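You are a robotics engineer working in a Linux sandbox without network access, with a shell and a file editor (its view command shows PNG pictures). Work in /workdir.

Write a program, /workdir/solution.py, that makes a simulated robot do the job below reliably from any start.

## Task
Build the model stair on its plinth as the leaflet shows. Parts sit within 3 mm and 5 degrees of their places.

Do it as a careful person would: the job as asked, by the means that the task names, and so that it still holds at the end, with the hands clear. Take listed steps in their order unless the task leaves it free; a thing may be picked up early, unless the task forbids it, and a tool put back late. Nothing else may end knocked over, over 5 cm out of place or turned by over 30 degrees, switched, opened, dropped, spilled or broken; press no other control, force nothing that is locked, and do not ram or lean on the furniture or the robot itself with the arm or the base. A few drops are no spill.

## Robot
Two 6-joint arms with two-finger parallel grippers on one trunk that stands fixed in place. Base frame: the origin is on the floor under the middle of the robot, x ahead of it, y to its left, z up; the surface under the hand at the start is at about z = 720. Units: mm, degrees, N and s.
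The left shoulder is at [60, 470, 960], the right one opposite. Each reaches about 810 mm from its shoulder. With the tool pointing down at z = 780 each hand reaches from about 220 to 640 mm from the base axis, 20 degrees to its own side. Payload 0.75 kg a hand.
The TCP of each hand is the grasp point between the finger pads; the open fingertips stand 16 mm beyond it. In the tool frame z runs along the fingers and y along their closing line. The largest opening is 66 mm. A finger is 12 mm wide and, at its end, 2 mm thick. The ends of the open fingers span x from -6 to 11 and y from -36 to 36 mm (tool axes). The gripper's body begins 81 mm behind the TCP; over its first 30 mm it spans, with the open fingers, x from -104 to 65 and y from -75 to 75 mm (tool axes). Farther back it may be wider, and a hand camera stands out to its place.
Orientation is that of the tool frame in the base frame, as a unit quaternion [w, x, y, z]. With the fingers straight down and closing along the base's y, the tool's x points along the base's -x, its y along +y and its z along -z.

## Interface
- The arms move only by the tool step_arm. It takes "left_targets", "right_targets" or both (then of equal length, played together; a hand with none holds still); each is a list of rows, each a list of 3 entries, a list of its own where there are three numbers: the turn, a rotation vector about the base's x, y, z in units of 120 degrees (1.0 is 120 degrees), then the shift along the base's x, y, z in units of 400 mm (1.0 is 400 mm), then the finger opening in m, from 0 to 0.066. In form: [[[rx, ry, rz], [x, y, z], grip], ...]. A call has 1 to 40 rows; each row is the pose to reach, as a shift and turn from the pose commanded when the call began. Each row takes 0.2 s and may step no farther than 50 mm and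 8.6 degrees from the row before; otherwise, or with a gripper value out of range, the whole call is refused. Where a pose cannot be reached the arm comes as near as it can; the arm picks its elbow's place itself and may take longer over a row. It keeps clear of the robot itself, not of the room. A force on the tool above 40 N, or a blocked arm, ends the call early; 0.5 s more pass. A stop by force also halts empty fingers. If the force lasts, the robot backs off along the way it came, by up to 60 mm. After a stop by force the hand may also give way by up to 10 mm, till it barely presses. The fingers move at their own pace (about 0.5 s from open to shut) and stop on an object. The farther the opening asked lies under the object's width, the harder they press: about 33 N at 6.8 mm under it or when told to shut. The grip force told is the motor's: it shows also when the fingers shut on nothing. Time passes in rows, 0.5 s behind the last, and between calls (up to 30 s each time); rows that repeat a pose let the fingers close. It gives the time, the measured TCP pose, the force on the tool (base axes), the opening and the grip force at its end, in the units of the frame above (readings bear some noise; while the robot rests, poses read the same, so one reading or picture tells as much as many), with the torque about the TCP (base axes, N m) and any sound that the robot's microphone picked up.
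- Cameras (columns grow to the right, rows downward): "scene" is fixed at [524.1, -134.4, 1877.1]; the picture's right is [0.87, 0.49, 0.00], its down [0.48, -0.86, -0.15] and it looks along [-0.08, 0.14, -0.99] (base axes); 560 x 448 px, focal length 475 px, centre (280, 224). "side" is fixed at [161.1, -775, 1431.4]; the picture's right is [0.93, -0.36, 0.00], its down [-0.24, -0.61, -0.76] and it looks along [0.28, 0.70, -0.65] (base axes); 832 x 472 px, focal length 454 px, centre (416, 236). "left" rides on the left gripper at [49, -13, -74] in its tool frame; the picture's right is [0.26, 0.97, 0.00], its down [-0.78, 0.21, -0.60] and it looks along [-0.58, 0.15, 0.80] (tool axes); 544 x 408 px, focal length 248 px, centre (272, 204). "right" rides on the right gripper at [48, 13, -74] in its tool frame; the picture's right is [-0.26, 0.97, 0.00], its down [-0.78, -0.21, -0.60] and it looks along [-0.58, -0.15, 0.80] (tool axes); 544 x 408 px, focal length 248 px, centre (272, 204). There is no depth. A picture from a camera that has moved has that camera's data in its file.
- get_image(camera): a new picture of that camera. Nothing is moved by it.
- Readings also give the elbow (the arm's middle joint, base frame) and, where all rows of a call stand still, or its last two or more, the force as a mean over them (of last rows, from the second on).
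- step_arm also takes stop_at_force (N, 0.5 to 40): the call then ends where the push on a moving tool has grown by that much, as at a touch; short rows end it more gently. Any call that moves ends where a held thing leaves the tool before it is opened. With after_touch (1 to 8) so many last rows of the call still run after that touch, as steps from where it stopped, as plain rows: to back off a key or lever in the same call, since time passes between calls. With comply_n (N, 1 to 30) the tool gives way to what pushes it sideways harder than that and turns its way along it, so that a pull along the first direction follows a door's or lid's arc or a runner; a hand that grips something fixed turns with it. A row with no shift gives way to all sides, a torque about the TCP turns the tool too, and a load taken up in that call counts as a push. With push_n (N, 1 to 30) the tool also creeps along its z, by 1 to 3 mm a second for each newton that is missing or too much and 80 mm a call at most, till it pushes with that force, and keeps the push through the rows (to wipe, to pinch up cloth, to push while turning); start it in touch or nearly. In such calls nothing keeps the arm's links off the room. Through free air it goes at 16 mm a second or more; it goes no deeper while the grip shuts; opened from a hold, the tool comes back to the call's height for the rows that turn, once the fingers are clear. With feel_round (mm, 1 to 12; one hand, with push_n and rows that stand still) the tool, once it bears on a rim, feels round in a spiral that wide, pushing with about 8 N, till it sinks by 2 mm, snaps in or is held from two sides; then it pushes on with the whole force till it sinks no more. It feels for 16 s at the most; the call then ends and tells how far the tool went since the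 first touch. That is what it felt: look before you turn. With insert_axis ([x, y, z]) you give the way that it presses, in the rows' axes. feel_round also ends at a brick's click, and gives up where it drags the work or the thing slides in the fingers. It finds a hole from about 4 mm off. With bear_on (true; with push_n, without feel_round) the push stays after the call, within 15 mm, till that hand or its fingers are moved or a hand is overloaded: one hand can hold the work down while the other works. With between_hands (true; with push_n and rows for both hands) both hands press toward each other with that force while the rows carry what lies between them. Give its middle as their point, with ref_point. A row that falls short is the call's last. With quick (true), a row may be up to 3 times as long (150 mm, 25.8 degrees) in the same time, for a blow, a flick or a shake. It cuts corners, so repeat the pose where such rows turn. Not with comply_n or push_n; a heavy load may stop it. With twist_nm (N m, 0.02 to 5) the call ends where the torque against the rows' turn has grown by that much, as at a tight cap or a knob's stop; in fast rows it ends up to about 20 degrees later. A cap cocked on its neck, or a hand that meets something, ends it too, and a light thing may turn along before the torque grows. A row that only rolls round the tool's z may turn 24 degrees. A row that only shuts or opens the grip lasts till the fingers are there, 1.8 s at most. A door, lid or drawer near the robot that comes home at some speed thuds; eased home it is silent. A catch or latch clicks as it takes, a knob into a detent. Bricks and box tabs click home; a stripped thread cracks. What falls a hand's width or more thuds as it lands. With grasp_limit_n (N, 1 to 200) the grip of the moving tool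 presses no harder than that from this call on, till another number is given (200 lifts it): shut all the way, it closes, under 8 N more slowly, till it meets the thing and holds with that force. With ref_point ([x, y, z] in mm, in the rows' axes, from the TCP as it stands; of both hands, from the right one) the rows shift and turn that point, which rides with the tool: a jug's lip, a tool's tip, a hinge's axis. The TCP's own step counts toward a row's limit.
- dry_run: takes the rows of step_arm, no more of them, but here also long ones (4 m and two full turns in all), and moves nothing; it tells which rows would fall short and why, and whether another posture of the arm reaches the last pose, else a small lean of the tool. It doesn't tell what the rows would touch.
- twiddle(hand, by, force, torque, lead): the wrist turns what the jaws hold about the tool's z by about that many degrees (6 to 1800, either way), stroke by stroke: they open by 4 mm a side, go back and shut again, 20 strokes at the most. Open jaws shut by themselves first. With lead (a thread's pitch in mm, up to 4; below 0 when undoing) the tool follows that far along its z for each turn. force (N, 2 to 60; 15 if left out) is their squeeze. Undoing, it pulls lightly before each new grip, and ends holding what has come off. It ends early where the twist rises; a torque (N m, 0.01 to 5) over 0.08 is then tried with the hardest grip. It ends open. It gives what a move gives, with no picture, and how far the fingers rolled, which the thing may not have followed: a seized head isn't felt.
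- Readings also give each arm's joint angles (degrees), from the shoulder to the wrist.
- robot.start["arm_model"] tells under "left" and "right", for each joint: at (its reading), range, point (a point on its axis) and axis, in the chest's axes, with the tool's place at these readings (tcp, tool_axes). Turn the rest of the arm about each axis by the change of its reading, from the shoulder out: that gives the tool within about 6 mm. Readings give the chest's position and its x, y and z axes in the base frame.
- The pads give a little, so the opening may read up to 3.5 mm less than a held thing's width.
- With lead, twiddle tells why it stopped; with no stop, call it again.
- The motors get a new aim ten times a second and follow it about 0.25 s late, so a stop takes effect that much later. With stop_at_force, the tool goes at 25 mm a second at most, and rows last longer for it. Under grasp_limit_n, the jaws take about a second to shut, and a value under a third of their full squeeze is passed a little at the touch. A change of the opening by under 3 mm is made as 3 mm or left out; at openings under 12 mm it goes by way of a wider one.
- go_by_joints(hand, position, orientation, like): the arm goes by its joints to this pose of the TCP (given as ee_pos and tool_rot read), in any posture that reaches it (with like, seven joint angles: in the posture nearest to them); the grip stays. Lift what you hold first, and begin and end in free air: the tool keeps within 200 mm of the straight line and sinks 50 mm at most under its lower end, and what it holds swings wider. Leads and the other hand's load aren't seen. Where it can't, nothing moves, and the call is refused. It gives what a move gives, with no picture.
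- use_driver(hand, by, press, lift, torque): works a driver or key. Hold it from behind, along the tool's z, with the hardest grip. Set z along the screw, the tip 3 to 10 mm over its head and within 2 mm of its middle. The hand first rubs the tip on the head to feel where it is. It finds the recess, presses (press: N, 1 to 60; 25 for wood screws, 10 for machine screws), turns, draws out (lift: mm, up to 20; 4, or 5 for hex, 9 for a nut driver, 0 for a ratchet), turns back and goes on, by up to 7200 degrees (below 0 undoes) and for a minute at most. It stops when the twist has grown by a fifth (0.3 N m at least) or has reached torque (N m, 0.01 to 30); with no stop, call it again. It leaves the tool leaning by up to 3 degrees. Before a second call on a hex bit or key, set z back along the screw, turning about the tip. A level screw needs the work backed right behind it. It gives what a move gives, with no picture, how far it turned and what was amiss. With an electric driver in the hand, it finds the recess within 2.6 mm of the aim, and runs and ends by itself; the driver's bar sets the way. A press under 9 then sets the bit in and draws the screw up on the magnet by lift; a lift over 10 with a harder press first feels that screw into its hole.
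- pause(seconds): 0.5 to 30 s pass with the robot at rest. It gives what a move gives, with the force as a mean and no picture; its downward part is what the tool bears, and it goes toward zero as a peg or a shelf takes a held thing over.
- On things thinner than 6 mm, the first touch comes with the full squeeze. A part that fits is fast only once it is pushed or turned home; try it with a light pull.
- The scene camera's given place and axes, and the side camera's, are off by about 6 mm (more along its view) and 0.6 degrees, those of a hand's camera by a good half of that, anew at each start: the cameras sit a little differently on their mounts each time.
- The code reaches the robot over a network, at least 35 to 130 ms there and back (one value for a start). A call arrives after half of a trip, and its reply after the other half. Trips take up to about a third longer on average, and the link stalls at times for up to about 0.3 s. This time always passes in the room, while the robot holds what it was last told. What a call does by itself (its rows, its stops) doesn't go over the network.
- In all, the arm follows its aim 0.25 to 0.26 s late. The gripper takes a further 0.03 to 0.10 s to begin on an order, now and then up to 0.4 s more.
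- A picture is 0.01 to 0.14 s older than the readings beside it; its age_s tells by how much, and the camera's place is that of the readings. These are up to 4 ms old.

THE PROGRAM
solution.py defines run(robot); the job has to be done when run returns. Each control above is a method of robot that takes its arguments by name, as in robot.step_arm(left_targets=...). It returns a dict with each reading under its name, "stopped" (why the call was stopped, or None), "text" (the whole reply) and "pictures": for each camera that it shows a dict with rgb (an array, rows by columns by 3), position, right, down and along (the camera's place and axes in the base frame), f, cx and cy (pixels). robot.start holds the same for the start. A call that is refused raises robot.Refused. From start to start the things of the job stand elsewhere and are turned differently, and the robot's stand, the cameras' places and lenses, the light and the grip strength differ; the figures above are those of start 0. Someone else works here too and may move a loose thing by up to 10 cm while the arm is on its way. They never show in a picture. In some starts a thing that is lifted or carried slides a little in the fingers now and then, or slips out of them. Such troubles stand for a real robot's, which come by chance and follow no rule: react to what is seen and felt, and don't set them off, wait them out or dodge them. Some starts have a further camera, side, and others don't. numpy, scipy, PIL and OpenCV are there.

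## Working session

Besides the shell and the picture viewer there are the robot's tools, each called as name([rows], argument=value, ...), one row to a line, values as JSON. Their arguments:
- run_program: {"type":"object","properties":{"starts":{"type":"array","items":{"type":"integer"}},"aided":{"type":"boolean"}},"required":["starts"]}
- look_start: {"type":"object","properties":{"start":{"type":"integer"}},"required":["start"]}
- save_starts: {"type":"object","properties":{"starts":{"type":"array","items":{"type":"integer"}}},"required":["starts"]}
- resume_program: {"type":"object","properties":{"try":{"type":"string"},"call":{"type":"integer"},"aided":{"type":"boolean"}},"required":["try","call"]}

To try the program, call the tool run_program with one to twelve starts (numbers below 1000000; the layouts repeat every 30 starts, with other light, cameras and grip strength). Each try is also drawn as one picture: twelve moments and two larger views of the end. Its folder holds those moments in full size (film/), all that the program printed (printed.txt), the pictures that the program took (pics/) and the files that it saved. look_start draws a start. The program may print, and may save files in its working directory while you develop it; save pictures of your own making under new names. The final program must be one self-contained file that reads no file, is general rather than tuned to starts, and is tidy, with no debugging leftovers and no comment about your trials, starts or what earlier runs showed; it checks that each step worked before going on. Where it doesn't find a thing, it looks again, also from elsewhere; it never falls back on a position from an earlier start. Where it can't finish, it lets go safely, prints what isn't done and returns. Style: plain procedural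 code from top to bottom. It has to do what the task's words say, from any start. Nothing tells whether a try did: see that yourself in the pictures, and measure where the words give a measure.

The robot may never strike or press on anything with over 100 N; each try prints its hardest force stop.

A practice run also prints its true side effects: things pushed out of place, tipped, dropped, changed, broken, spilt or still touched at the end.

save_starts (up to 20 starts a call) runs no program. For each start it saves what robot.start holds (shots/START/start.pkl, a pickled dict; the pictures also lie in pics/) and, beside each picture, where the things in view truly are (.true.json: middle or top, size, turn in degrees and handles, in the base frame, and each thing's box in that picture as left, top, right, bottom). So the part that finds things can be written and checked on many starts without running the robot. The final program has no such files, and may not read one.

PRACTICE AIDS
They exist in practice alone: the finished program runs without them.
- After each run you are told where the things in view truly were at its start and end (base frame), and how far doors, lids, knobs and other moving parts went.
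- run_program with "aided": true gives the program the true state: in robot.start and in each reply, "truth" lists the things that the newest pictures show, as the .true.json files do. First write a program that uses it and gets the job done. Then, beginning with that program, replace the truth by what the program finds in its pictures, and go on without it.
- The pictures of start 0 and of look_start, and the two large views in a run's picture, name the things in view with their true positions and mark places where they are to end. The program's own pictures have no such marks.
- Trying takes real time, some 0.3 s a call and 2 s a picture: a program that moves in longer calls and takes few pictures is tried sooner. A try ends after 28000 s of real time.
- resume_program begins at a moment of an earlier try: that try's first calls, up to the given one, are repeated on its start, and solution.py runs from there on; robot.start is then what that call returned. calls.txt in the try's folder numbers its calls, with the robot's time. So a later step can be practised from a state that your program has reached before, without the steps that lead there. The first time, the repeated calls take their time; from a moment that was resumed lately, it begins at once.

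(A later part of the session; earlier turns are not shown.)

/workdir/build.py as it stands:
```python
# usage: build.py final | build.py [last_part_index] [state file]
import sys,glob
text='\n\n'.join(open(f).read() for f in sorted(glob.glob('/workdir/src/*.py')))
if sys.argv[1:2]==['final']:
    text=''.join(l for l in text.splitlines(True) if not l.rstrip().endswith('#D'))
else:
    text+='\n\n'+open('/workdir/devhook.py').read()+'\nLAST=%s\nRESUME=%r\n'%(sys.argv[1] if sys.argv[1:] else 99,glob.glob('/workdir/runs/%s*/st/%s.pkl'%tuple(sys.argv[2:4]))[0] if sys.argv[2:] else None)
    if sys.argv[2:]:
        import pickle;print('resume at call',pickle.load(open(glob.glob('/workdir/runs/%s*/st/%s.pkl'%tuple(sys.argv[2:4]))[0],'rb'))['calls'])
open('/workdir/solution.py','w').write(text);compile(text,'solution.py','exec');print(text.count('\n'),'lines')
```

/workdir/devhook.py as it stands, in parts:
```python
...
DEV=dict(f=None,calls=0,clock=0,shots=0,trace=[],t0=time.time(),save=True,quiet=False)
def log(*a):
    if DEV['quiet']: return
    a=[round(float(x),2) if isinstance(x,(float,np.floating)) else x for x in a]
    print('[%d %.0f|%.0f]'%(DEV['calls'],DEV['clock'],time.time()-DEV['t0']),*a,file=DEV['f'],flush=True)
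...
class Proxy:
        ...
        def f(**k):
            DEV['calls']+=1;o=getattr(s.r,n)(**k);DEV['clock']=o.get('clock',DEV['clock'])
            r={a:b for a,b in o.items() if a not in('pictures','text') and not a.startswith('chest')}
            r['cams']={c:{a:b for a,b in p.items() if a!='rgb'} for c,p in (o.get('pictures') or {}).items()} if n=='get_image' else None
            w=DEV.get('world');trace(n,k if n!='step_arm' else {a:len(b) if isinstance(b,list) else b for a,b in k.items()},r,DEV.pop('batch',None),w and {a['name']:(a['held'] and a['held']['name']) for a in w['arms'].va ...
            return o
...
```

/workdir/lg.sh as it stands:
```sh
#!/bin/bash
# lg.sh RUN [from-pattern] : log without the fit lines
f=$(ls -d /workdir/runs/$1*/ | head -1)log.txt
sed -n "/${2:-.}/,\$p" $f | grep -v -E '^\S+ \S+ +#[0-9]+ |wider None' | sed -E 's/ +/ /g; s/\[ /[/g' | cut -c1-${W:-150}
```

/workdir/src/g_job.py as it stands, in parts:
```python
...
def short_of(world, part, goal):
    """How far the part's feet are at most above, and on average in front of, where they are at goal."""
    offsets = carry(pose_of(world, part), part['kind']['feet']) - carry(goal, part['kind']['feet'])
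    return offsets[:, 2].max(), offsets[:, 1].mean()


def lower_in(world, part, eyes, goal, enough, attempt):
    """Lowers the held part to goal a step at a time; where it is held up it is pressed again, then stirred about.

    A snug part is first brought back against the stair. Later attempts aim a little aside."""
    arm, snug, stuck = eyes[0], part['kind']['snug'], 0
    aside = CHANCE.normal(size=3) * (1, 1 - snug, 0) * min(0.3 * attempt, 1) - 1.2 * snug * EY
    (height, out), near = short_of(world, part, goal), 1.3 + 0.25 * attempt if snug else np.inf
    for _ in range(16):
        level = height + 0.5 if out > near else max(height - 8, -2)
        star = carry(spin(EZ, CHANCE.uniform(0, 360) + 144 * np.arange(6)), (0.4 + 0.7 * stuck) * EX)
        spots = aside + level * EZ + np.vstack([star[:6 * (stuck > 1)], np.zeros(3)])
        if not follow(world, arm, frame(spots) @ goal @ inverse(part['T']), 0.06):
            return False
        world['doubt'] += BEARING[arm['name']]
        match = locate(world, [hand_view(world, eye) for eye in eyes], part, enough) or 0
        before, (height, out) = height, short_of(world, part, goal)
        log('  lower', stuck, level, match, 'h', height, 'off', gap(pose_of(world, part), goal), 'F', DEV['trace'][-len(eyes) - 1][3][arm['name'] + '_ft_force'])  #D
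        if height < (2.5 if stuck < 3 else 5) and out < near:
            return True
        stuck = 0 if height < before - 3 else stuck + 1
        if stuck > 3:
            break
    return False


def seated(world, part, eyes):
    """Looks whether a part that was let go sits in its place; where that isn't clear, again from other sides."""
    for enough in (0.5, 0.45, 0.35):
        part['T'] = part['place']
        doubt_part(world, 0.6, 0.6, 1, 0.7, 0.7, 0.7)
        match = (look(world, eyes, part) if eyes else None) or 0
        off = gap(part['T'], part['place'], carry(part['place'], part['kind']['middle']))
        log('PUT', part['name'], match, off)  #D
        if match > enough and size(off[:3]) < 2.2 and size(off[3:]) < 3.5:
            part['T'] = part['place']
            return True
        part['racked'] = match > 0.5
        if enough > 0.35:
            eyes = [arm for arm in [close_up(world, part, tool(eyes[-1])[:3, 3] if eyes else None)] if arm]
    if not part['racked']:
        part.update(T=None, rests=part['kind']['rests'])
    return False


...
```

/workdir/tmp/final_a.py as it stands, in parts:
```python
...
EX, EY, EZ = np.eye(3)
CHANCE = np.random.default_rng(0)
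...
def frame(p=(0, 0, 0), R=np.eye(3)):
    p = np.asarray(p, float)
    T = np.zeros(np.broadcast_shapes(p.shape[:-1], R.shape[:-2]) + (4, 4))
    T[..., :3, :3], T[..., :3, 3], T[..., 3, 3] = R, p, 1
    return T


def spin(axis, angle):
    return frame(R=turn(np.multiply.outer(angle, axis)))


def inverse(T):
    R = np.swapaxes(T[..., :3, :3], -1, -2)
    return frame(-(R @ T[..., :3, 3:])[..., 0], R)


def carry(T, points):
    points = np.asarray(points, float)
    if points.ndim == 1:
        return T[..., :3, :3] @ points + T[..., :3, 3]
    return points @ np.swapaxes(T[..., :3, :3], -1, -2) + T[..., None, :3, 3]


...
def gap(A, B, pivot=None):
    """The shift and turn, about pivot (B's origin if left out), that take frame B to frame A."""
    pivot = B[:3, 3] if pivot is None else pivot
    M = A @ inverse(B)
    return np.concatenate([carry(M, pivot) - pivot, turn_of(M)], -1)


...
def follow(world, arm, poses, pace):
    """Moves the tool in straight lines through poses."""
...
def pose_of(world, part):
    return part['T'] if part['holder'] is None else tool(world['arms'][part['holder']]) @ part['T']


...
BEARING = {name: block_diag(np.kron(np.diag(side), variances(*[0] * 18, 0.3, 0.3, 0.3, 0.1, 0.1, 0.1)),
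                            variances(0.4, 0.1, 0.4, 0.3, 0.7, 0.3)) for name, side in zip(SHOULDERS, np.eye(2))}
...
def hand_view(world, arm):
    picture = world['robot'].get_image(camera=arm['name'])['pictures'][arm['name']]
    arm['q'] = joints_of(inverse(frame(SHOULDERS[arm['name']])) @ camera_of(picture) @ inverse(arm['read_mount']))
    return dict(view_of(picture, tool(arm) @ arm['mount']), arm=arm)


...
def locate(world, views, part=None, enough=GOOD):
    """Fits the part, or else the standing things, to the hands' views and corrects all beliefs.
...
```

```bash
cd /workdir; python3 - <<'EOF'
g='src/g_job.py'
s=open(g).read()
i,j=s.index('def lower_in'),s.index('def seated')
s=s[:i]+'''def lower_in(world, part, eyes, goal, enough, attempt):
    """Lowers the held part to goal a step at a time; where it is held up it is pressed again, then stirred about.

    A snug part is first brought back against the stair, which deflects a hand sideways. Later attempts aim a little aside."""
    arm, snug, stuck = eyes[0], part['kind']['snug'], 0
    aside = CHANCE.normal(size=3) * (1, 1 - snug, 0) * min(0.3 * attempt, 1)
    aside += snug * np.array([1 if arm['name'] == 'right' else -1, -0.9, 0])
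    drop, (height, out) = goal[2, 3] - part['place'][2, 3], short_of(world, part, goal)
    for _ in range(16):
        tucking = snug and out > 1.6 and height + drop > 6.5
        if stuck > (0 if tucking else 3):
            break
        level = height + 0.5 if tucking else max(height - 8, -2)
        star = carry(spin(EZ, CHANCE.uniform(0, 360) + 144 * np.arange(6)), (0.4 + 0.7 * stuck) * (1 - 0.3 * snug) * EX)
        spots = aside + level * EZ + np.vstack([star[:6 * (stuck > 1)], np.zeros(3)])
        if not follow(world, arm, frame(spots) @ goal @ inverse(part['T']), 0.06):
            return False
        world['doubt'] += BEARING[arm['name']]
        match = locate(world, [hand_view(world, eye) for eye in eyes], part, enough) or 0
        before, (height, out) = height, short_of(world, part, goal)
        log('  lower', stuck, level, match, 'h', height + drop, 'off', gap(pose_of(world, part), part['place']), 'F', DEV['trace'][-len(eyes) - 1][3][arm['name'] + '_ft_force'])  #D
        if height + drop < (2.5 if stuck < 3 else 5.5) or (drop and height < 2.5 and out < 0.4 + 0.15 * attempt):
            return True
        stuck = 0 if height < before - 3 or (tucking and out < 1.6) else stuck + 1
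    return False


'''+s[j:]
open(g,'w').write(s)
EOF
python3 build.py
```

```text
1819 lines
```

run_program(starts=[0,4,5,7,11,14])

```text
start 0: the program ran to its end; ended at 2218 s after 1132 calls; force stops 0; side effects: none; picture: runs/034_start0/film.png
truly, at the start (base frame, mm): plain string middle [515.0, -260.0, 790.0], turned -90.0 degrees; bored string middle [575.0, -260.0, 790.0], turned -90.0 degrees; riser middle [515.0, 372.0, 739.0], turned -90.0 degrees; tread middle [340.0, 444.0, 732.0], turned -86.0 degrees; spindle middle [405.0, -185.0, 786.0], turned -90.0 degrees; riser middle [515.0, 334.0, 739.0], turned -90.0 degrees; tread middle [345.0, 366.0, 732.0], turned -84.0 degrees; spindle middle [405.0, -225.0, 786.0], turned -90.0 degrees; riser middle [515.0, 296.0, 739.0], turned -90.0 degrees; tread middle [350.0, 278.0, 732.0], turned -103.0 degrees; spindle middle [405.0, -265.0, 786.0], turned -90.0 degrees; riser middle [515.0, 258.0, 739.0], turned -90.0 degrees; tread middle [352.0, 190.0, 732.0], turned -90.0 degrees; spindle middle [405.0, -305.0, 786.0], turned -90.0 degrees; handrail middle [357.0, -18.0, 728.0], turned -74.0 degrees; short newel post middle [357.0, -380.0, 804.0], turned -90.0 degrees
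truly, at the end (base frame, mm): plain string middle [473.0, 49.0, 796.0], turned -90.0 degrees; bored string middle [557.0, 49.0, 796.0], turned -90.0 degrees; riser middle [515.0, -1.0, 839.0], turned -90.0 degrees; tread middle [515.0, -14.0, 858.0], turned -90.0 degrees; spindle middle [557.0, 117.0, 814.0], turned -52.0 degrees; riser middle [515.0, 43.0, 809.0], turned -90.0 degrees; tread middle [515.0, 117.0, 768.0], turned -90.0 degrees; spindle middle [557.0, 74.0, 844.0], turned -14.0 degrees; riser middle [515.0, 87.0, 779.0], turned -90.0 degrees; tread middle [515.0, 73.0, 798.0], turned -90.0 degrees; spindle middle [557.0, 29.0, 874.0], turned -12.0 degrees; riser middle [515.0, 131.0, 749.0], turned -90.0 degrees; tread middle [516.0, 30.0, 828.0], turned -90.0 degrees; spindle middle [557.0, -15.0, 904.0], turned -150.0 degrees; handrail middle [557.0, 50.0, 923.0], turned -90.0 degrees; short newel post middle [557.0, 158.0, 804.0], turned -90.0 degrees
The stair is built.

start 4: the program ran to its end; ended at 1733 s after 913 calls; force stops 0; side effects: none; picture: runs/034_start4/film.png
truly, at the start (base frame, mm): plain string middle [565.0, -360.0, 790.0], turned -90.0 degrees; bored string middle [625.0, -360.0, 790.0], turned -90.0 degrees; riser middle [565.0, 272.0, 739.0], turned -90.0 degrees; tread middle [402.0, 343.0, 732.0], turned -90.0 degrees; spindle middle [455.0, -285.0, 786.0], turned -90.0 degrees; riser middle [565.0, 234.0, 739.0], turned -90.0 degrees; tread middle [409.0, 267.0, 732.0], turned -95.0 degrees; spindle middle [455.0, -325.0, 786.0], turned -90.0 degrees; riser middle [565.0, 196.0, 739.0], turned -90.0 degrees; tread middle [407.0, 185.0, 732.0], turned -91.0 degrees; spindle middle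 [455.0, -365.0, 786.0], turned -90.0 degrees; riser middle [565.0, 158.0, 739.0], turned -90.0 degrees; tread middle [413.0, 92.0, 732.0], turned -84.0 degrees; spindle middle [455.0, -405.0, 786.0], turned -90.0 degrees; handrail middle [440.0, -116.0, 728.0], turned -90.0 degrees; short newel post middle [407.0, -480.0, 804.0], turned -90.0 degrees
truly, at the end (base frame, mm): plain string middle [523.0, -51.0, 797.0], turned -90.0 degrees; bored string middle [607.0, -51.0, 796.0], turned -90.0 degrees; riser middle [565.0, -101.0, 839.0], turned 90.0 degrees; tread middle [565.0, -115.0, 858.0], turned -90.0 degrees; spindle middle [607.0, 17.0, 814.0], turned -70.0 degrees; riser middle [565.0, -57.0, 809.0], turned 90.0 degrees; tread middle [565.0, -71.0, 828.0], turned -90.0 degrees; spindle middle [607.0, -27.0, 844.0], turned -11.0 degrees; riser middle [565.0, -13.0, 779.0], turned 90.0 degrees; tread middle [565.0, 18.0, 768.0], turned -90.0 degrees; spindle middle [607.0, -71.0, 874.0], turned -90.0 degrees; riser middle [565.0, 31.0, 749.0], turned -90.0 degrees; tread middle [565.0, -26.0, 798.0], turned -90.0 degrees; spindle middle [607.0, -115.0, 904.0], turned -30.0 degrees; handrail middle [607.0, -49.0, 923.0], turned -90.0 degrees; short newel post middle [607.0, 58.0, 804.0], turned 90.0 degrees
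The stair is built.

start 5: the program ran to its end; ended at 2462 s after 1263 calls; force stops 0; side effects: none; picture: runs/034_start5/film.png
truly, at the start (base frame, mm): plain string middle [465.0, -410.0, 790.0], turned -90.0 degrees; bored string middle [525.0, -410.0, 790.0], turned -90.0 degrees; riser middle [465.0, 222.0, 739.0], turned -90.0 degrees; tread middle [299.0, 290.0, 732.0], turned -93.0 degrees; spindle middle [355.0, -335.0, 786.0], turned -90.0 degrees; riser middle [465.0, 184.0, 739.0], turned -90.0 degrees; tread middle [292.0, 198.0, 732.0], turned -95.0 degrees; spindle middle [355.0, -375.0, 786.0], turned -90.0 degrees; riser middle [465.0, 146.0, 739.0], turned -90.0 degrees; tread middle [289.0, 121.0, 732.0], turned -90.0 degrees; spindle middle [355.0, -415.0, 786.0], turned -90.0 degrees; riser middle [465.0, 108.0, 739.0], turned -90.0 degrees; tread middle [307.0, 52.0, 732.0], turned -91.0 degrees; spindle middle [355.0, -455.0, 786.0], turned -90.0 degrees; handrail middle [312.0, -189.0, 728.0], turned -91.0 degrees; short newel post middle [307.0, -530.0, 804.0], turned -90.0 degrees
truly, at the end (base frame, mm): plain string middle [423.0, -101.0, 796.0], turned -90.0 degrees; bored string middle [507.0, -101.0, 796.0], turned -90.0 degrees; riser middle [465.0, -151.0, 839.0], turned 90.0 degrees; tread middle [465.0, -33.0, 768.0], turned -90.0 degrees; spindle middle [505.0, -35.0, 814.0], turned 96.0 degrees; riser middle [465.0, -107.0, 809.0], turned 90.0 degrees; tread middle [465.0, -164.0, 858.0], turned -90.0 degrees; spindle middle [507.0, -77.0, 844.0], turned 93.0 degrees; riser middle [465.0, -63.0, 779.0], turned 90.0 degrees; tread middle [465.0, -121.0, 828.0], turned -90.0 degrees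; spindle middle [507.0, -121.0, 874.0], turned 51.0 degrees; riser middle [465.0, -19.0, 749.0], turned -90.0 degrees; tread middle [465.0, -77.0, 798.0], turned -90.0 degrees; spindle middle [507.0, -165.0, 904.0], turned -169.0 degrees; handrail middle [223.0, 24.0, 729.0], turned -94.0 degrees; short newel post middle [507.0, 8.0, 804.0], turned 90.0 degrees
Not done: handrail, lower cap, upper cap

start 7: the program ran to its end; ended at 2323 s after 1232 calls; force stops 0; side effects: none; picture: runs/034_start7/film.png
truly, at the start (base frame, mm): plain string middle [515.0, -410.0, 790.0], turned -90.0 degrees; bored string middle [575.0, -410.0, 790.0], turned -90.0 degrees; riser middle [515.0, 222.0, 739.0], turned -90.0 degrees; tread middle [338.0, 279.0, 732.0], turned -90.0 degrees; spindle middle [405.0, -335.0, 786.0], turned -90.0 degrees; riser middle [515.0, 184.0, 739.0], turned -90.0 degrees; tread middle [354.0, 200.0, 732.0], turned -87.0 degrees; spindle middle [405.0, -375.0, 786.0], turned -90.0 degrees; riser middle [515.0, 146.0, 739.0], turned -90.0 degrees; tread middle [352.0, 124.0, 732.0], turned -90.0 degrees; spindle middle [405.0, -415.0, 786.0], turned -90.0 degrees; riser middle [515.0, 108.0, 739.0], turned -90.0 degrees; tread middle [362.0, 43.0, 732.0], turned -95.0 degrees; spindle middle [405.0, -455.0, 786.0], turned -90.0 degrees; handrail middle [333.0, -194.0, 728.0], turned 62.0 degrees; short newel post middle [357.0, -530.0, 804.0], turned -90.0 degrees
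truly, at the end (base frame, mm): plain string middle [473.0, -101.0, 796.0], turned -90.0 degrees; bored string middle [557.0, -101.0, 796.0], turned -90.0 degrees; riser middle [515.0, -151.0, 839.0], turned 90.0 degrees; tread middle [515.0, -164.0, 858.0], turned -91.0 degrees; spindle middle [557.0, -33.0, 814.0], turned -11.0 degrees; riser middle [515.0, -107.0, 809.0], turned 90.0 degrees; tread middle [516.0, -77.0, 798.0], turned -90.0 degrees; spindle middle [557.0, -77.0, 844.0], turned -50.0 degrees; riser middle [515.0, -63.0, 779.0], turned 90.0 degrees; tread middle [515.0, -121.0, 828.0], turned -90.0 degrees; spindle middle [557.0, -121.0, 874.0], turned 52.0 degrees; riser middle [515.0, -19.0, 749.0], turned -90.0 degrees; tread middle [516.0, -32.0, 768.0], turned -90.0 degrees; spindle middle [557.0, -165.0, 904.0], turned 32.0 degrees; handrail middle [557.0, -99.0, 923.0], turned -90.0 degrees; short newel post middle [557.0, 8.0, 804.0], turned 90.0 degrees
The stair is built.

start 11: the program ran to its end; ended at 1810 s after 984 calls; force stops 0; side effects: none; picture: runs/034_start11/film.png
truly, at the start (base frame, mm): plain string middle [465.0, -360.0, 790.0], turned -90.0 degrees; bored string middle [525.0, -360.0, 790.0], turned -90.0 degrees; riser middle [465.0, 272.0, 739.0], turned -90.0 degrees; tread middle [305.0, 334.0, 732.0], turned -93.0 degrees; spindle middle [355.0, -285.0, 786.0], turned -90.0 degrees; riser middle [465.0, 234.0, 739.0], turned -90.0 degrees; tread middle [304.0, 253.0, 732.0], turned -88.0 degrees; spindle middle [355.0, -325.0, 786.0], turned -90.0 degrees; riser middle [465.0, 196.0, 739.0], turned -90.0 degrees; tread middle [301.0, 174.0, 732.0], turned -92.0 degrees;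 spindle middle [355.0, -365.0, 786.0], turned -90.0 degrees; riser middle [465.0, 158.0, 739.0], turned -90.0 degrees; tread middle [302.0, 90.0, 732.0], turned -82.0 degrees; spindle middle [355.0, -405.0, 786.0], turned -90.0 degrees; handrail middle [577.0, 13.0, 728.0], turned 94.0 degrees; short newel post middle [307.0, -480.0, 804.0], turned -90.0 degrees
truly, at the end (base frame, mm): plain string middle [423.0, -51.0, 796.0], turned -90.0 degrees; bored string middle [507.0, -51.0, 796.0], turned -90.0 degrees; riser middle [465.0, -101.0, 839.0], turned 90.0 degrees; tread middle [466.0, -70.0, 828.0], turned -90.0 degrees; spindle middle [507.0, 17.0, 814.0], turned -10.0 degrees; riser middle [465.0, -57.0, 809.0], turned -90.0 degrees; tread middle [466.0, 17.0, 768.0], turned -90.0 degrees; spindle middle [507.0, -26.0, 844.0], turned 50.0 degrees; riser middle [465.0, -13.0, 779.0], turned -90.0 degrees; tread middle [466.0, -114.0, 858.0], turned -91.0 degrees; spindle middle [507.0, -71.0, 874.0], turned 51.0 degrees; riser middle [465.0, 31.0, 749.0], turned 90.0 degrees; tread middle [466.0, -26.0, 798.0], turned -90.0 degrees; spindle middle [507.0, -115.0, 904.0], turned -168.0 degrees; handrail middle [507.0, -50.0, 923.0], turned -90.0 degrees; short newel post middle [507.0, 58.0, 804.0], turned -90.0 degrees
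The stair is built.

start 14: the program ran to its end; ended at 3364 s after 1896 calls; force stops 0; side effects: none; picture: runs/034_start14/film.png
truly, at the start (base frame, mm): plain string middle [565.0, -260.0, 790.0], turned -90.0 degrees; bored string middle [625.0, -260.0, 790.0], turned -90.0 degrees; riser middle [565.0, 372.0, 739.0], turned -90.0 degrees; tread middle [399.0, 444.0, 732.0], turned -97.0 degrees; spindle middle [455.0, -185.0, 786.0], turned -90.0 degrees; riser middle [565.0, 334.0, 739.0], turned -90.0 degrees; tread middle [399.0, 347.0, 732.0], turned -90.0 degrees; spindle middle [455.0, -225.0, 786.0], turned -90.0 degrees; riser middle [565.0, 296.0, 739.0], turned -90.0 degrees; tread middle [407.0, 272.0, 732.0], turned -93.0 degrees; spindle middle [455.0, -265.0, 786.0], turned -90.0 degrees; riser middle [565.0, 258.0, 739.0], turned -90.0 degrees; tread middle [402.0, 190.0, 732.0], turned -90.0 degrees; spindle middle [455.0, -305.0, 786.0], turned -90.0 degrees; handrail middle [416.0, -7.0, 728.0], turned -98.0 degrees; short newel post middle [407.0, -380.0, 804.0], turned -90.0 degrees
truly, at the end (base frame, mm): plain string middle [523.0, 49.0, 796.0], turned -90.0 degrees; bored string middle [607.0, 49.0, 796.0], turned -90.0 degrees; riser middle [565.0, -1.0, 839.0], turned -90.0 degrees; tread middle [566.0, 30.0, 828.0], turned -91.0 degrees; spindle middle [607.0, 116.0, 814.0], turned 79.0 degrees; riser middle [565.0, 43.0, 809.0], turned -90.0 degrees; tread middle [566.0, -14.0, 858.0], turned -91.0 degrees; spindle middle [607.0, 73.0, 844.0], turned 72.0 degrees; riser middle [565.0, 87.0, 779.0], turned -90.0 degrees; tread middle [566.0, 73.0, 798.0], turned -91.0 degrees; spindle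 middle [607.0, 29.0, 874.0], turned -12.0 degrees; riser middle [565.0, 131.0, 749.0], turned -90.0 degrees; tread middle [566.0, 117.0, 768.0], turned -91.0 degrees; spindle middle [607.0, -15.0, 904.0], turned -128.0 degrees; handrail middle [607.0, 50.0, 925.0], turned 90.0 degrees; short newel post middle [607.0, 161.0, 804.0], turned -90.0 degrees
Not done: lower cap, upper cap
```

```bash
cd /workdir; cat > sm.py <<'EOF'
import sys,glob,re
for pat in sys.argv[1:]:
  for d in sorted(glob.glob('/workdir/runs/%s*/'%pat)):
    out=[];cur=['survey',0,0,0,0,''];L=open(d+'log.txt').read().splitlines()
    for l in L:
        m=re.match(r'\[(\d+) (\d+)\|(\d+)\] (.*)',l)
        if not m: continue
        c,t=int(m[1]),m[4]
        if t.startswith(('STATE','FINISHED')):
            out.append('%s %d/%d/%d%s'%(cur[0],c-cur[1],cur[2],cur[3],cur[5]))
            cur=[''.join(w[0] if not w.isdigit() else w for w in t.split(' call')[0].split()[1:]),c,0,0,0,'']
        if t.startswith('  lower'): cur[2]+=1
        if t.startswith('PLAN'): cur[3]+=1
        for k,ch in (('LOST','L'),('STOPPED','F'),('SET DOWN','D'),('EARLY','E'),('scene','s'),('sweep','w'),('PUT','.')):
            if t.startswith(k): cur[5]+=ch
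    print(d.split('/')[-2],L[-1][:60]);print('   ',' | '.join(o.rstrip('.') if o.count('.')==1 and o.endswith('.') else o for o in out))
EOF
python3 sm.py 034
```

```text
034_start0 [1132 2218|1379] FINISHED []
    survey 25/0/0 | ps 32/2/2 | bs 49/2/3 | r1 39/4/2 | r2 40/5/2 | r3 42/5/2 | r4 43/6/2 | t1 69/3/4 | t2 65/2/4 | t3 54/3/3 | t4 126/12/5.... | sp 55/3/4 | tp 211/35/5 | s1 36/3/2 | s2 35/3/2 | s3 39/4/2 | s4 40/4/2 | h 51/7/2 | lc 46/1/3 | uc 35/1/2
034_start11 [984 1810|1161] FINISHED []
    survey 25/0/0 | ps 32/2/2 | bs 104/19/2 | r1 41/5/2 | r2 38/4/2 | r3 36/3/2 | r4 53/4/3 | t1 49/3/3 | t2 53/3/3 | t3 57/5/3 | t4 150/24/4 | sp 40/5/2 | tp 33/3/2 | s1 36/4/2 | s2 34/3/2 | s3 38/4/2 | s4 38/3/2 | h 58/6/3 | lc 31/1/2 | uc 38/2/2
034_start14 [1896 3364|2605] FINISHED ['lower cap', 'upper cap']
    survey 27/0/0 | ps 48/2/3 | bs 83/2/5 | r1 91/17/2 | r2 176/27/5 | r3 66/11/2 | r4 38/4/2 | t1 36/3/2 | t2 41/4/2 | t3 49/2/3 | t4 60/6/3 | sp 48/2/3 | tp 40/3/2 | s1 89/13/3 | s2 62/6/3 | s3 41/5/2 | s4 46/6/2 | h 193/32/6.... | lc 662/117/13DDD
034_start4 [913 1733|1038] FINISHED []
    survey 24/0/0 | ps 32/2/2 | bs 32/2/2 | r1 59/9/2 | r2 75/11/3 | r3 64/7/3 | r4 60/5/3 | t1 37/3/2 | t2 35/3/2 | t3 48/2/3 | t4 67/6/3 | sp 52/3/3 | tp 35/3/2 | s1 39/4/2 | s2 36/4/2 | s3 40/4/2 | s4 33/3/2 | h 63/6/3 | lc 43/1/2sw | uc 39/3/2
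034_start5 [1263 2462|1569] FINISHED ['handrail', 'lower cap', 'upper c
    survey 24/0/0 | ps 33/3/2 | bs 45/6/2 | r1 47/7/2 | r2 63/6/3 | r3 62/5/3 | r4 59/4/3 | t1 100/8/4 | t2 85/6/3 | t3 71/4/3 | t4 68/6/3 | sp 35/2/2 | tp 36/4/2 | s1 34/2/2 | s2 37/3/2 | s3 38/3/2 | s4 45/4/2 | h 381/68/10...Ds
034_start7 [1232 2323|1413] FINISHED []
    survey 26/0/0 | ps 39/4/2 | bs 33/3/2 | r1 40/5/2 | r2 89/10/4 | r3 65/5/3 | r4 61/5/3 | t1 51/4/2 | t2 63/4/3 | t3 50/2/3 | t4 353/52/10Ds.... | sp 41/3/2 | tp 35/2/2.. | s1 33/3/2 | s2 34/3/2 | s3 45/6/2 | s4 36/3/2 | h 69/7/3 | lc 34/1/2 | uc 35/1/2
```

```bash
cd /workdir; cat > f.sh <<'EOF'
#!/bin/bash
# f.sh RUN from to
W=${W:-150} /workdir/lg.sh $1 "STATE $2" | grep -v -E "${X:-travel|seen|closed|sweep|wider|in hand}" | sed "/STATE ${3:-xx}/q" | sed 's/^\[\([0-9]*\) [0-9|]*\]/\1/; s/ F \[.*//'
EOF
chmod +x f.sh; ./f.sh '034_*t5' handrail | head -90
```

```text
882 STATE handrail call 882
886 inspect handrail [0.57 0.56 0.56 0.55 0.41 0.39] [0.71 -0.49 178.43] [-153.48 -101.42 1.08]
886 PLAN handrail 0 0 6.47 right at [0. -68. 6.] dir [0. 0.6 -0.8] cl [1. 0. 0.]
897 PLAN handrail 0.12 0 1.73 right at [-0. -68. 7.] dir [-0. 0.6 -0.8] cl [1. -0. -0.]
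898 posts [3.19 3.22 4.17 2.69 3.92 4.11 3.7 3.28 4.5 2.69 2.05 2.3 2.98 2.18]
902 at 0.51 [-0.12 -3.23 64.09 -0.43 0.53 0.11]
905 at 0.53 [-0.78 -2.34 50.97 0.02 0.02 0.27]
909 lower 0 32.42 0.52 h 34.06 off [-0.49 -0.78 33.79 -0.16 -0.16 0.23]
912 lower 0 26.06 0.53 h 32.76 off [-1.27 0.18 31.97 -0.46 -0.62 0.5 ]
915 lower 1 24.76 0.58 h 25.67 off [-3.32 3.64 24.27 0.8 0.25 0.67]
918 lower 0 17.67 0.56 h 25.1 off [-1.7 4.63 20.63 2.55 0.03 0.52]
921 lower 1 17.1 0.58 h 26.68 off [-3.58 3.97 23.74 1.68 -0.05 0.48]
924 lower 2 18.68 0.57 h 28.18 off [-3.25 4.39 24.86 1.9 -0.3 0.77]
927 lower 3 20.18 0.57 h 28.07 off [-3.28 3.32 25.92 1.24 -0.29 0.59]
930 at 0.51 [-1.8 -1.26 65.93 1.01 -0.37 0.18]
933 at 0.52 [-0.83 -2.53 56.05 0.18 0.03 0.01]
937 lower 0 37.84 0.52 h 39.04 off [-0.2 -1.41 38.53 0.29 -0.01 0.31]
940 lower 0 31.04 0.59 h 28.05 off [-3.11 0.39 23.95 -2.41 0.54 0.57]
943 lower 0 20.05 0.6 h 18.66 off [-3.47 2.45 18.25 -0.23 0.04 0.89]
946 lower 0 10.66 0.6 h 12.65 off [-2.53 2.56 12.54 -0.06 -0.12 0.75]
949 lower 0 4.65 0.58 h 7.77 off [-1.98 2.83 7.5 0.16 -0.23 0.67]
952 lower 0 -0.23 0.59 h -0.67 off [-2.95 2.33 -0.85 -0.11 0.01 0.82]
957 PUT handrail 0.61 [-1.55 -0.91 -2.79 -2.14 1.19 1.86]
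962 PUT handrail 0.4 [0. -0. -0. 0. 0. 0.]
965 PUT handrail 0.56 [-0.91 -1.23 -3.51 -3.11 0.92 1.33]
965 PLAN handrail 1.12 0 1.41 left at [0. -2. 6.] dir [0. -0.5 -0.9] cl [-1. 0. -0.]
980 PLAN handrail 1.25 0 0.58 left at [0. -3. 7.] dir [-0. -0.5 -0.9] cl [-1. 0. 0.]
981 posts [1.43 1.52 1.42 1.77 1.44 1.42 1.34 1.29 1.49 1.7 1.29 1.27 1.19 1.33]
984 at 0.61 [-0.34 1.47 70.12 -0.26 0.98 -0.43]
987 at 0.56 [-0.51 1. 49.82 0.17 0.29 0.11]
991 lower 0 39.64 0.54 h 35.27 off [-0.18 1.85 34.68 0.34 0.18 0.16]
994 lower 0 27.27 0.57 h 25.75 off [-1.34 1.84 25.74 0.01 -0.14 -0.04]
997 lower 0 17.75 0.57 h 22.5 off [0.87 1.36 22.05 0.26 -0.43 0.14]
1000 lower 0 14.5 0.57 h 22.45 off [1.04 3.03 18.03 2.52 -0.1 0.01]
1003 lower 1 14.45 0.59 h 22.76 off [2.08 4.7 12.52 5.73 1.02 -0.51]
1007 lower 2 14.76 0.56 h 21.55 off [2.41 3.92 17.26 2.45 -0.02 0.19]
1010 lower 3 13.55 0.55 h 19.67 off [2.53 2.43 17.2 1.42 -0.17 0.11]
1013 at 0.57 [-0.72 0.32 55.98 0.31 0.66 -0.01]
1016 at 0.56 [-0.88 0.37 51.36 0.15 0.47 -0.22]
1020 lower 0 36.36 0.54 h 34.98 off [0.68 2.12 34.86 -0.07 -0.1 -0.02]
1023 lower 0 26.98 0.56 h 28.03 off [1.46 1.71 27.55 -0.28 -0.19 0.02]
1026 lower 0 20.03 0.59 h 22.81 off [1.21 1.4 22.3 0.3 0.11 0.13]
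1029 lower 0 14.81 0.58 h 22.81 off [1.86 2.92 19.45 1.92 -0.27 0.17]
1032 lower 1 14.81 0.58 h 23.4 off [1.92 2.04 22.58 0.47 -0.43 0.22]
1035 lower 2 15.4 0.57 h 22.83 off [1.89 2.57 19.32 2. -0.32 -0.04]
1038 lower 3 14.83 0.49 h 24.21 off [2.18 3.81 18.72 3.12 -0.44 0.83]
1041 at 0.54 [0.37 1.61 56.42 -0.07 0.37 0.08]
1044 at 0.53 [1. 1.6 52.08 -0.09 0.04 0.11]
1048 lower 0 38.65 0.54 h 35.11 off [-0.95 2.87 35.05 0.03 0.18 -0.23]
1051 lower 0 27.11 0.58 h 26.51 off [-0.05 2.54 26.45 -0.03 0.05 -0.1 ]
1054 lower 0 18.51 0.51 h 29.53 off [1.84 2.72 27.95 -0.91 -0.1 0.34]
1057 lower 1 21.53 0.57 h 27.05 off [0.96 2.68 26.84 -0.12 0.14 -0.01]
1060 lower 2 19.05 0.56 h 27.32 off [1.42 3.68 24.79 1.45 0.03 0.26]
1063 lower 3 19.32 0.54 h 28.15 off [5.51 6.76 25.75 1.38 -0.65 0.68]
1066 at 0.55 [6.77 6.7 51.52 0.47 0.12 0.61]
1069 at 0.53 [7.21 7.16 53.2 0.06 -0.22 0.71]
1073 lower 0 42.27 0.56 h 38.45 off [5.24 7.87 37.99 0.26 0.3 0.68]
1076 lower 0 30.45 0.54 h 30.36 off [6.5 8.07 30.21 -0.09 -0.18 0.76]
1079 lower 0 22.36 0.53 h 28.8 off [7.95 9.28 28.49 0.18 -0.11 0.99]
1082 lower 1 20.8 0.52 h 31.72 off [9.53 10.34 30.19 -0.89 0.29 0.84]
1085 lower 2 23.72 0.52 h 30.93 off [9.84 9.86 29.82 -0.64 0.04 0.96]
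1088 lower 3 22.93 0.52 h 31.71 off [9.2 9.21 30.34 -0.8 0.06 0.88]
1090 PLAN handrail 2.25 0 8.45 left at [0. -3. 4.] dir [0. -0.9 -0.5] cl [-1. -0. -0.] -> right at [0. -28. 7.] dir [0. 0.9 -0.5] cl [1. 0
1107 PLAN handrail 2.38 0 1.42 right at [-0. -29. 7.] dir [-0. 0.9 -0.5] cl [1. 0. 0.]
1109 posts [6.55 3.64 2.72 2.17 3.09 2.91 5.54 2.64 6.57 6.78 2.35 6.26 6.72 2.19]
1113 at 0.6 [1.05 -1.54 70.57 -0.03 -0.22 0. ]
1116 at 0.58 [-0.35 -2.17 49.48 -0.23 0.1 0.25]
1120 lower 0 37.79 0.6 h 37.09 off [-0.34 -1.24 36.8 0.17 -0.28 0.21]
1123 lower 0 29.09 0.65 h 30.87 off [-2.26 -1.07 28.39 -1.45 -0.01 0.52]
1126 lower 0 22.87 0.64 h 23.54 off [-3.05 0.99 23.37 0.1 -0.29 0.52]
1129 lower 0 15.54 0.67 h 23.27 off [-1.21 1.97 20.14 1.79 -0.31 0.05]
1132 lower 1 15.27 0.67 h 22.7 off [-1.45 1.49 20.3 1.37 -0.59 0.29]
1135 lower 2 14.7 0.68 h 22.58 off [-1.69 1.83 19.42 1.81 -0.54 0.2 ]
1138 lower 3 14.58 0.67 h 22.29 off [-1.67 1.46 19.26 1.73 -0.75 0.13]
1141 at 0.6 [0.23 0.43 57.95 0.29 -0.43 0.24]
1144 at 0.58 [-1.6 -1.28 47.35 -0.18 0.21 0.04]
1148 lower 0 37.57 0.63 h 38.74 off [-2.79 -1.51 38.67 0.04 -0.31 0.32]
1151 lower 0 30.74 0.65 h 34.71 off [-2.52 -0.37 33.82 -0.52 -0.41 0.27]
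1154 lower 0 26.71 0.67 h 30.97 off [-4.18 2.4 29.83 0.66 0.01 0.47]
1157 lower 0 22.97 0.69 h 30.52 off [-4.46 3.26 27.1 1.96 0.08 0.3 ]
1160 lower 1 22.52 0.67 h 30.54 off [-3.94 3.26 27.75 1.6 -0.54 0.46]
1163 lower 2 22.54 0.67 h 30.55 off [-5.19 3.03 27.98 1.47 -0.41 0.54]
1166 lower 3 22.55 0.68 h 30.37 off [-3.05 3.23 27.99 1.36 -0.78 0.38]
1169 at 0.6 [-1.15 -0.66 58.41 0.37 0.18 0.05]
1172 at 0.6 [-0.98 -1.03 51.32 0.17 0.27 -0.06]
1176 lower 0 37.55 0.62 h 36.62 off [0.53 -1.69 36.6 -0.01 0.11 0.28]
1179 lower 0 28.62 0.66 h 30.25 off [-0.24 -2.79 26.32 -2.3 0.23 0.21]
1182 lower 0 22.25 0.68 h 25.49 off [-0.42 0.67 25.02 -0.27 -0.27 0.65]
1185 lower 0 17.49 0.69 h 22.35 off [-0.13 2.08 20.06 1.32 -0.02 0.29]
1188 lower 0 14.35 0.67 h 22.23 off [1.03 1.71 20.25 1.13 -0.4 0.37]
```

```bash
cd /workdir; ./f.sh '034_*14' handrail "lower cap"; grep -E "survey|EARLY" runs/034_start14/log.txt runs/034_start5/log.txt | grep handrail | cut -c1-250
```

```text
1041 STATE handrail call 1041
1045 inspect handrail [0.7 0.69 0.57 0.57 0.49 0.44] [-0.48 -0.28 -8.16] [-148.44 -50.1 0.36]
1045 PLAN handrail 0 0 3.86 left at [0. -2. 6.] dir [0. -0.5 -0.9] cl [-1. 0. -0.]
1053 inspect handrail [0.42 0.37 0.34 0.34 0.34 0.34] [-0.16 -0.16 -173.06] [-234.6 -102.91 2.03]
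1053 PLAN handrail 1 0 9.18 left at [0. -2. 6.] dir [0. 0.3 -0.9] cl [-1. 0. 0.] -> right at [1. -42. 8.] dir [0.9 0.5 0. ] cl [-0. 0. -1.
1067 PLAN handrail 1.12 0 8.85 left at [0. -2. 7.] dir [-0. 0.4 -0.9] cl [-1. 0. 0.] -> right at [1. -42. 8.] dir [0.9 0.3 0. ] cl [-0. 0.
1082 PLAN handrail 1.25 0 0.42 right at [1. -43. 8.] dir [0.9 0.3 -0. ] cl [-0. -0. -1.]
1085 posts [1.59 1.51 1.96 1.45 1.3 2.23 1.53 1.62 1.31 1.68 3.2 1.82 1.44 1.89]
1089 at 0.62 [-0.54 0.07 72.73 -0.54 -1.01 -0.64]
1092 at 0.66 [0.1 -0.92 48.77 -0.35 0.14 -0.14]
1096 lower 0 36.62 0.69 h 34.62 off [0.42 -0.25 33.61 -0.59 0.19 0.03]
1099 lower 0 26.62 0.71 h 31.24 off [0.48 -0.21 28.22 -1.76 -0.59 0.18]
1102 lower 0 23.24 0.73 h 29.21 off [-0.72 0.93 25.72 -2.05 -0.78 0.59]
1105 lower 1 21.21 0.74 h 28.24 off [-0.8 1.42 24.75 -2.05 -0.98 0.47]
1108 lower 2 20.24 0.73 h 27.39 off [-3.04 2.68 24.26 -1.83 -1.09 0.93]
1111 lower 3 19.39 0.74 h 23.2 off [-3.37 3.66 20.87 -1.36 -0.48 0.58]
1114 lower 0 15.2 0.67 h 19.1 off [-4.55 4.19 17.2 -1.1 -0.75 0.8 ]
1117 lower 0 11.1 0.7 h 15.33 off [-4.67 6.35 15.31 -0.01 -0.53 0.53]
1120 lower 0 7.33 0.69 h 14.64 off [-4.95 6.96 13.11 0.88 -0.28 0.19]
1123 lower 1 6.64 0.7 h 11.58 off [-5.01 7.08 10.95 0.36 -0.39 0.41]
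1126 lower 0 3.58 0.66 h 5.21 off [-5.37 5.67 3.39 -1.06 -0.56 0.83]
1129 lower 0 -2 0.64 h 1.35 off [-5.66 5.24 0. -0.78 -0.31 0.69]
1134 PUT handrail 0.69 [-5.01 2.71 2.27 -2.81 -2.92 1.59]
1137 PUT handrail 0.58 [-4.42 2.82 1.22 -2.9 -1.29 0.15]
1139 PUT handrail 0.51 [-4.98 4.06 2.93 -1.69 -1.94 0.96]
1139 PLAN handrail 2.25 0 2.01 left at [0. 38. 6.] dir [0. -0.5 -0.9] cl [-1. 0. -0.]
1152 PLAN handrail 2.38 0 0.39 left at [-0. 37. 6.] dir [0. -0.5 -0.9] cl [-1. -0. -0.]
1153 posts [1.87 1.82 1.52 2.01 1.54 1.53 1.29 1.44 1.51 1.48 1.22 1.73 1.61 1.43]
1158 at 0.58 [0.23 -0.48 70.35 -1.68 -0.27 0.14]
1161 at 0.58 [1.16 1.5 53.16 -0.08 0.4 0.12]
1165 lower 0 33.65 0.54 h 35.31 off [0.54 0.67 34.89 -0.25 0.18 0.14]
1168 lower 0 27.31 0.53 h 31.31 off [0.33 1.23 28.82 -1.45 0.02 0.08]
1171 lower 0 23.31 0.52 h 28.67 off [1.62 3.11 25.42 -1.9 0.05 0.05]
1174 lower 1 20.67 0.52 h 22.09 off [1.96 4.36 19.93 -1.26 -0.23 0.21]
1177 lower 0 14.09 0.52 h 19.73 off [2.85 4.35 18.84 -0.51 -0.49 0.18]
1180 lower 1 11.73 0.53 h 18.07 off [2.11 2.66 17.4 -0.39 -0.05 0.52]
1183 lower 2 10.07 0.52 h 17.34 off [3. 3.47 17.09 -0.14 -0.6 0.59]
1186 lower 3 9.34 0.52 h 16.9 off [2.72 3.07 16.43 -0.27 -0.44 0.45]
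1189 at 0.6 [-0.98 2.29 55.07 -0.04 0.06 -0.05]
1192 at 0.59 [0.25 0.41 53.71 -0.11 -0.31 -0.11]
1196 lower 0 37.49 0.55 h 41.04 off [-0.11 -0.42 40.56 -0.28 -0.31 -0.59]
1199 lower 0 33.04 0.56 h 32.6 off [-0.19 0.05 30.9 -0.99 0.38 -0.03]
1202 lower 0 24.6 0.53 h 31.58 off [1.35 0.85 29.09 -1.45 -0.24 0.14]
1205 lower 1 23.58 0.55 h 30.55 off [1.05 1.46 26.84 -2.17 -0.09 -0.01]
1208 lower 2 22.55 0.55 h 25.75 off [0.31 2.24 18.53 -4.28 0.36 -0.03]
1211 lower 0 17.75 0.53 h 21.38 off [3.61 5.18 20.39 -0.57 -0.23 0.08]
1214 lower 0 13.38 0.51 h 18.06 off [4.41 4.83 17.6 -0.27 -0.52 0.37]
1217 lower 0 10.06 0.53 h 14.22 off [3.2 4.6 12.86 -0.79 -0.06 0.52]
1220 lower 0 6.22 0.54 h 9.9 off [3.96 4.78 7.2 -1.58 -0.27 0.36]
1223 lower 0 1.9 0.55 h 4.56 off [3.72 5.54 1.79 -1.61 -0.23 0.34]
1226 lower 0 -2 0.55 h 3.22 off [4.18 5.96 1.16 -1.2 -0.32 0.2 ]
1229 lower 1 -2 0.56 h 2.35 off [3.38 5.93 -0.32 -1.56 0.08 0.23]
1234 PUT handrail 0.56 [0.27 0.74 0.57 -1.99 0.11 0.39]
1234 STATE lower cap call 1234
runs/034_start14/log.txt:[6 11|17] survey handrail [0.56 0.48 0.43 0.41] (array([-148.64,  -51.64,   -0.09]), array([ 0.02,  0.1 , -7.61]))
runs/034_start5/log.txt:[6 11|21] survey handrail [0.5  0.49 0.49 0.38] (array([-153.78,  -92.73,    0.18]), array([  0.12,   0.06, 178.68]))
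```

```bash
cd /workdir; grep -E "^\[(88[2-9]|89[0-9]|90[0-5]) " runs/034_start5/log.txt | grep -E "#" | cut -c1-120; grep -E "^\[(104[5-9]|105[0-3]) " runs/034_start14/log.txt | cut -c1-160; cat sh.py; cat tmp/crop.py
```

```text
[882 1763|1080]    #547 right None n 429 q 0.73 x [ 0.03  0.3  -0.1   0.02 -0.08 -0.03] sd [0.12 0.14 0.27 0.09 0.08 0.0
[882 1763|1081]    #548 left None n 589 q 0.6 x [ 0.11 -0.02 -0.12 -0.   -0.02  0.02] sd [0.13 0.26 0.24 0.08 0.07 0.07]
[882 1763|1081]    #549 right spindle 4 n 78 q 0.73 x [-0.03  0.08  0.05 -0.1   0.06 -0.  ] sd [0.55 0.18 0.79 0.28 0.62
[882 1763|1081]    #550 left spindle 4 n 70 q 0.8 x [ 0.29 -0.04 -0.03 -0.04 -0.18  0.  ] sd [0.21 0.39 0.69 0.29 0.33 0
[886 1777|1085]    #551 right None n 206 q 0.82 x [ 0.35 -0.05  0.24 -0.02 -0.02  0.03] sd [0.18 0.3  0.27 0.07 0.12 0.0
[886 1777|1089]    #552 right handrail n 497 q 0.73 x [ 0.18 -0.14  0.28  0.17  0.64 -0.05] sd [0.28 0.63 0.6  0.64 0.73
[889 1788|1093]    #553 right None n 208 q 0.79 x [ 0.24  0.18  0.15 -0.01  0.02  0.05] sd [0.24 0.26 0.29 0.12 0.13 0.0
[889 1788|1093]    #554 right handrail n 272 q 0.72 x [-0.99  0.17  0.27  0.06 -0.05  0.25] sd [0.09 0.45 0.63 0.48 0.51
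[891 1791|1095]    #555 right None n 139 q 0.8 x [ 0.21  0.08 -0.17 -0.05  0.03  0.05] sd [0.29 0.49 0.31 0.12 0.13 0.11
[891 1791|1095]    #556 right handrail n 295 q 0.76 x [-0.13  0.18 -0.1  -0.1  -0.16 -0.05] sd [0.08 0.51 0.52 0.41 0.41
[897 1800|1098]    #557 right None n 152 q 0.83 x [ 0.1   0.07 -0.09 -0.05  0.02  0.04] sd [0.25 0.41 0.29 0.12 0.13 0.1
[897 1800|1098]    #558 right handrail n 264 q 0.75 x [-0.09  0.06  0.25 -0.45  0.15  0.11] sd [0.09 0.68 0.6  0.79 0.52
[902 1819|1112]    #559 right None n 232 q 0.81 x [ 0.44 -0.02 -0.19 -0.05 -0.03  0.03] sd [0.17 0.25 0.42 0.1  0.1  0.0
[902 1819|1113]    #560 left None n 930 q 0.65 x [ 0.05 -0.22 -0.15  0.02  0.01  0.02] sd [0.12 0.12 0.24 0.06 0.07 0.05
[902 1819|1114]    #561 right handrail n 267 q 0.45 x [-0.08 -0.35 -0.13  0.46 -0.03 -0.04] sd [0.12 0.79 0.65 1.03 0.5 
[902 1819|1114]    #562 left handrail n 287 q 0.55 x [ 0.1  -0.77 -1.93 -0.92  0.07  0.04] sd [0.41 0.51 0.5  0.19 0.5  
[905 1824|1117]    #563 right None n 241 q 0.81 x [ 0.24  0.16 -0.17 -0.02 -0.03  0.  ] sd [0.16 0.22 0.38 0.1  0.07 0.0
[905 1824|1117]    #564 left None n 916 q 0.67 x [-0.29 -0.03 -0.12  0.03  0.03 -0.  ] sd [0.11 0.11 0.2  0.06 0.07 0.05
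[905 1824|1118]    #565 right handrail n 267 q 0.44 x [ 0.   -0.1  -0.08  0.04 -0.07  0.05] sd [0.09 0.52 0.34 0.2  0.42
[905 1824|1118]    #566 left handrail n 298 q 0.56 x [ 0.1  -0.03 -0.11  0.01 -0.02  0.  ] sd [0.34 0.46 0.42 0.16 0.42 
[1045 1913|1231]    wider None 0.63 0.63 [ 0.    0.05  0.49 -0.06 -0.01 -0.09]
[1045 1913|1231]    #664 right None n 952 q 0.62 x [ 0.03  0.02  0.47 -0.03 -0.03 -0.04] sd [0.25 0.16 0.16 0.05 0.09 0.08]
[1045 1913|1234] inspect handrail [0.7  0.69 0.57 0.57 0.49 0.44] [-0.48 -0.28 -8.16] [-148.44  -50.1     0.36]
[1045 1913|1234]    #665 right handrail n 415 q 0.81 x [ 0.04 -0.03 -0.09 -0.04 -0.51  0.04] sd [0.45 0.9  0.45 0.51 0.83 0.57]
[1045 1913|1234] PLAN handrail 0 0 3.86 left at [ 0. -2.  6.] dir [ 0.  -0.5 -0.9] cl [-1.  0. -0.]
[1045 1913|1234] travel right [  0. -45. 130.   0.  80.   0.] 1 1
[1047 1924|1237] travel left [ -44.   46.   80.  -34.   40. -100.] 1 1
[1049 1930|1239]    #666 left None n 135 q 0.76 x [ 0.07  0.21 -0.22  0.04  0.02 -0.  ] sd [0.2  0.37 0.35 0.12 0.13 0.1 ]
[1049 1930|1240]    wider handrail 0.0 0.0 [ 4.48 -0.89 -0.03  0.    0.06 -6.97]
[1049 1930|1240]    wider handrail 0.0 0.0 [-32.06  -0.54   2.32   1.69  11.8   18.3 ]
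[1049 1930|1240]    #667 left handrail n 397 q 0.0 x [ 0. -0.  0.  0. -0.  0.] sd [0.58 0.62 0.56 0.51 0.52 0.56]
[1050 1933|1241] travel left [  0. -45. 130.   0.  80.   0.] 1 1
[1051 1938|1243] travel right [ 29.  36. 114. 103.  46.  -9.] 1 1
[1053 1944|1245]    #668 right None n 596 q 0.7 x [-0.13  0.17  0.48  0.    0.   -0.05] sd [0.15 0.16 0.12 0.07 0.09 0.06]
[1053 1944|1248] inspect handrail [0.42 0.37 0.34 0.34 0.34 0.34] [  -0.16   -0.16 -173.06] [-234.6  -102.91    2.03]
[1053 1944|1248]    #669 right handrail n 363 q 0.82 x [ 0.05  0.02  0.23 -0.13  0.21  0.02] sd [0.23 1.52 0.56 0.85 0.65 0.17]
[1053 1944|1249] PLAN handrail 1 0 9.18 left at [ 0. -2.  6.] dir [ 0.   0.3 -0.9] cl [-1.  0.  0.] -> right at [  1. -42.   8.] dir [0.9 0.5 0. ] cl [-0.  0. -
[1053 1944|1249] travel right [  0. -45. 130.   0.  80.   0.] 1 1
# usage: sh.py run [-r raw] [-z zoom on edges] [-c cols] n n n
from dev import *
a=sys.argv[1:];run=a.pop(0);raw='-r' in a;zoom='-z' in a;cols=3
if '-c' in a: i=a.index('-c');cols=int(a[i+1]);del a[i:i+2]
ims=[];W=1620//cols;H=W*3//4
for n in [int(x) for x in a if x[0]!='-']:
    d=load_shot(run,n);v=d['view'];x0,y0,w=0,0,v['extent'][0]
    if zoom:
        px=project(v,carry(d['M'],d['edges']['points']))[0];c=(px.min(0)+px.max(0))/2;w=min(540,max(120,np.ptp(px[:,0])*1.25,np.ptp(px[:,1])*1.6))
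        x0,y0=np.clip(c-[w/2,w*3/8],0,v['extent']-[w,w*.75])
    s=W/w;im=overlay(v,[] if raw else [d['edges']],s,(x0,y0,x0+w,y0+w*.75),d['M']);im=cv2.resize(im,(W,H))
    cv2.putText(im,'%d %s %s %.2f'%(n,d['who'],d['name'],d['q']),(4,14),0,.5,(255,255,0),1);ims.append(im)
mont(ims,cols,'/workdir/tmp/a.png')
# crop.py run x y z halfwidth_px n n n : overlays around a bench point
import sys;sys.path.insert(0,'/workdir')
from dev import *
a=sys.argv[1:];run=a[0];p=np.array(a[1:4],float);w=2*float(a[4]);ims=[];cols=3;W=540;H=405
for n in map(int,a[5:]):
    d=load_shot(run,n);v=d['view'];c=project(v,p[None])[0][0];x0,y0=np.clip(c-[w/2,w*3/8],0,v['extent']-[w,w*.75])
    im=cv2.resize(overlay(v,[d['edges']],W/w,(x0,y0,x0+w,y0+w*.75),d['M']),(W,H))
    cv2.putText(im,'%d %s %s %.2f'%(n,d['who'],d['name'],d['q']),(4,14),0,.5,(255,255,0),1);ims.append(im)
mont(ims,cols,'/workdir/tmp/a.png')
```

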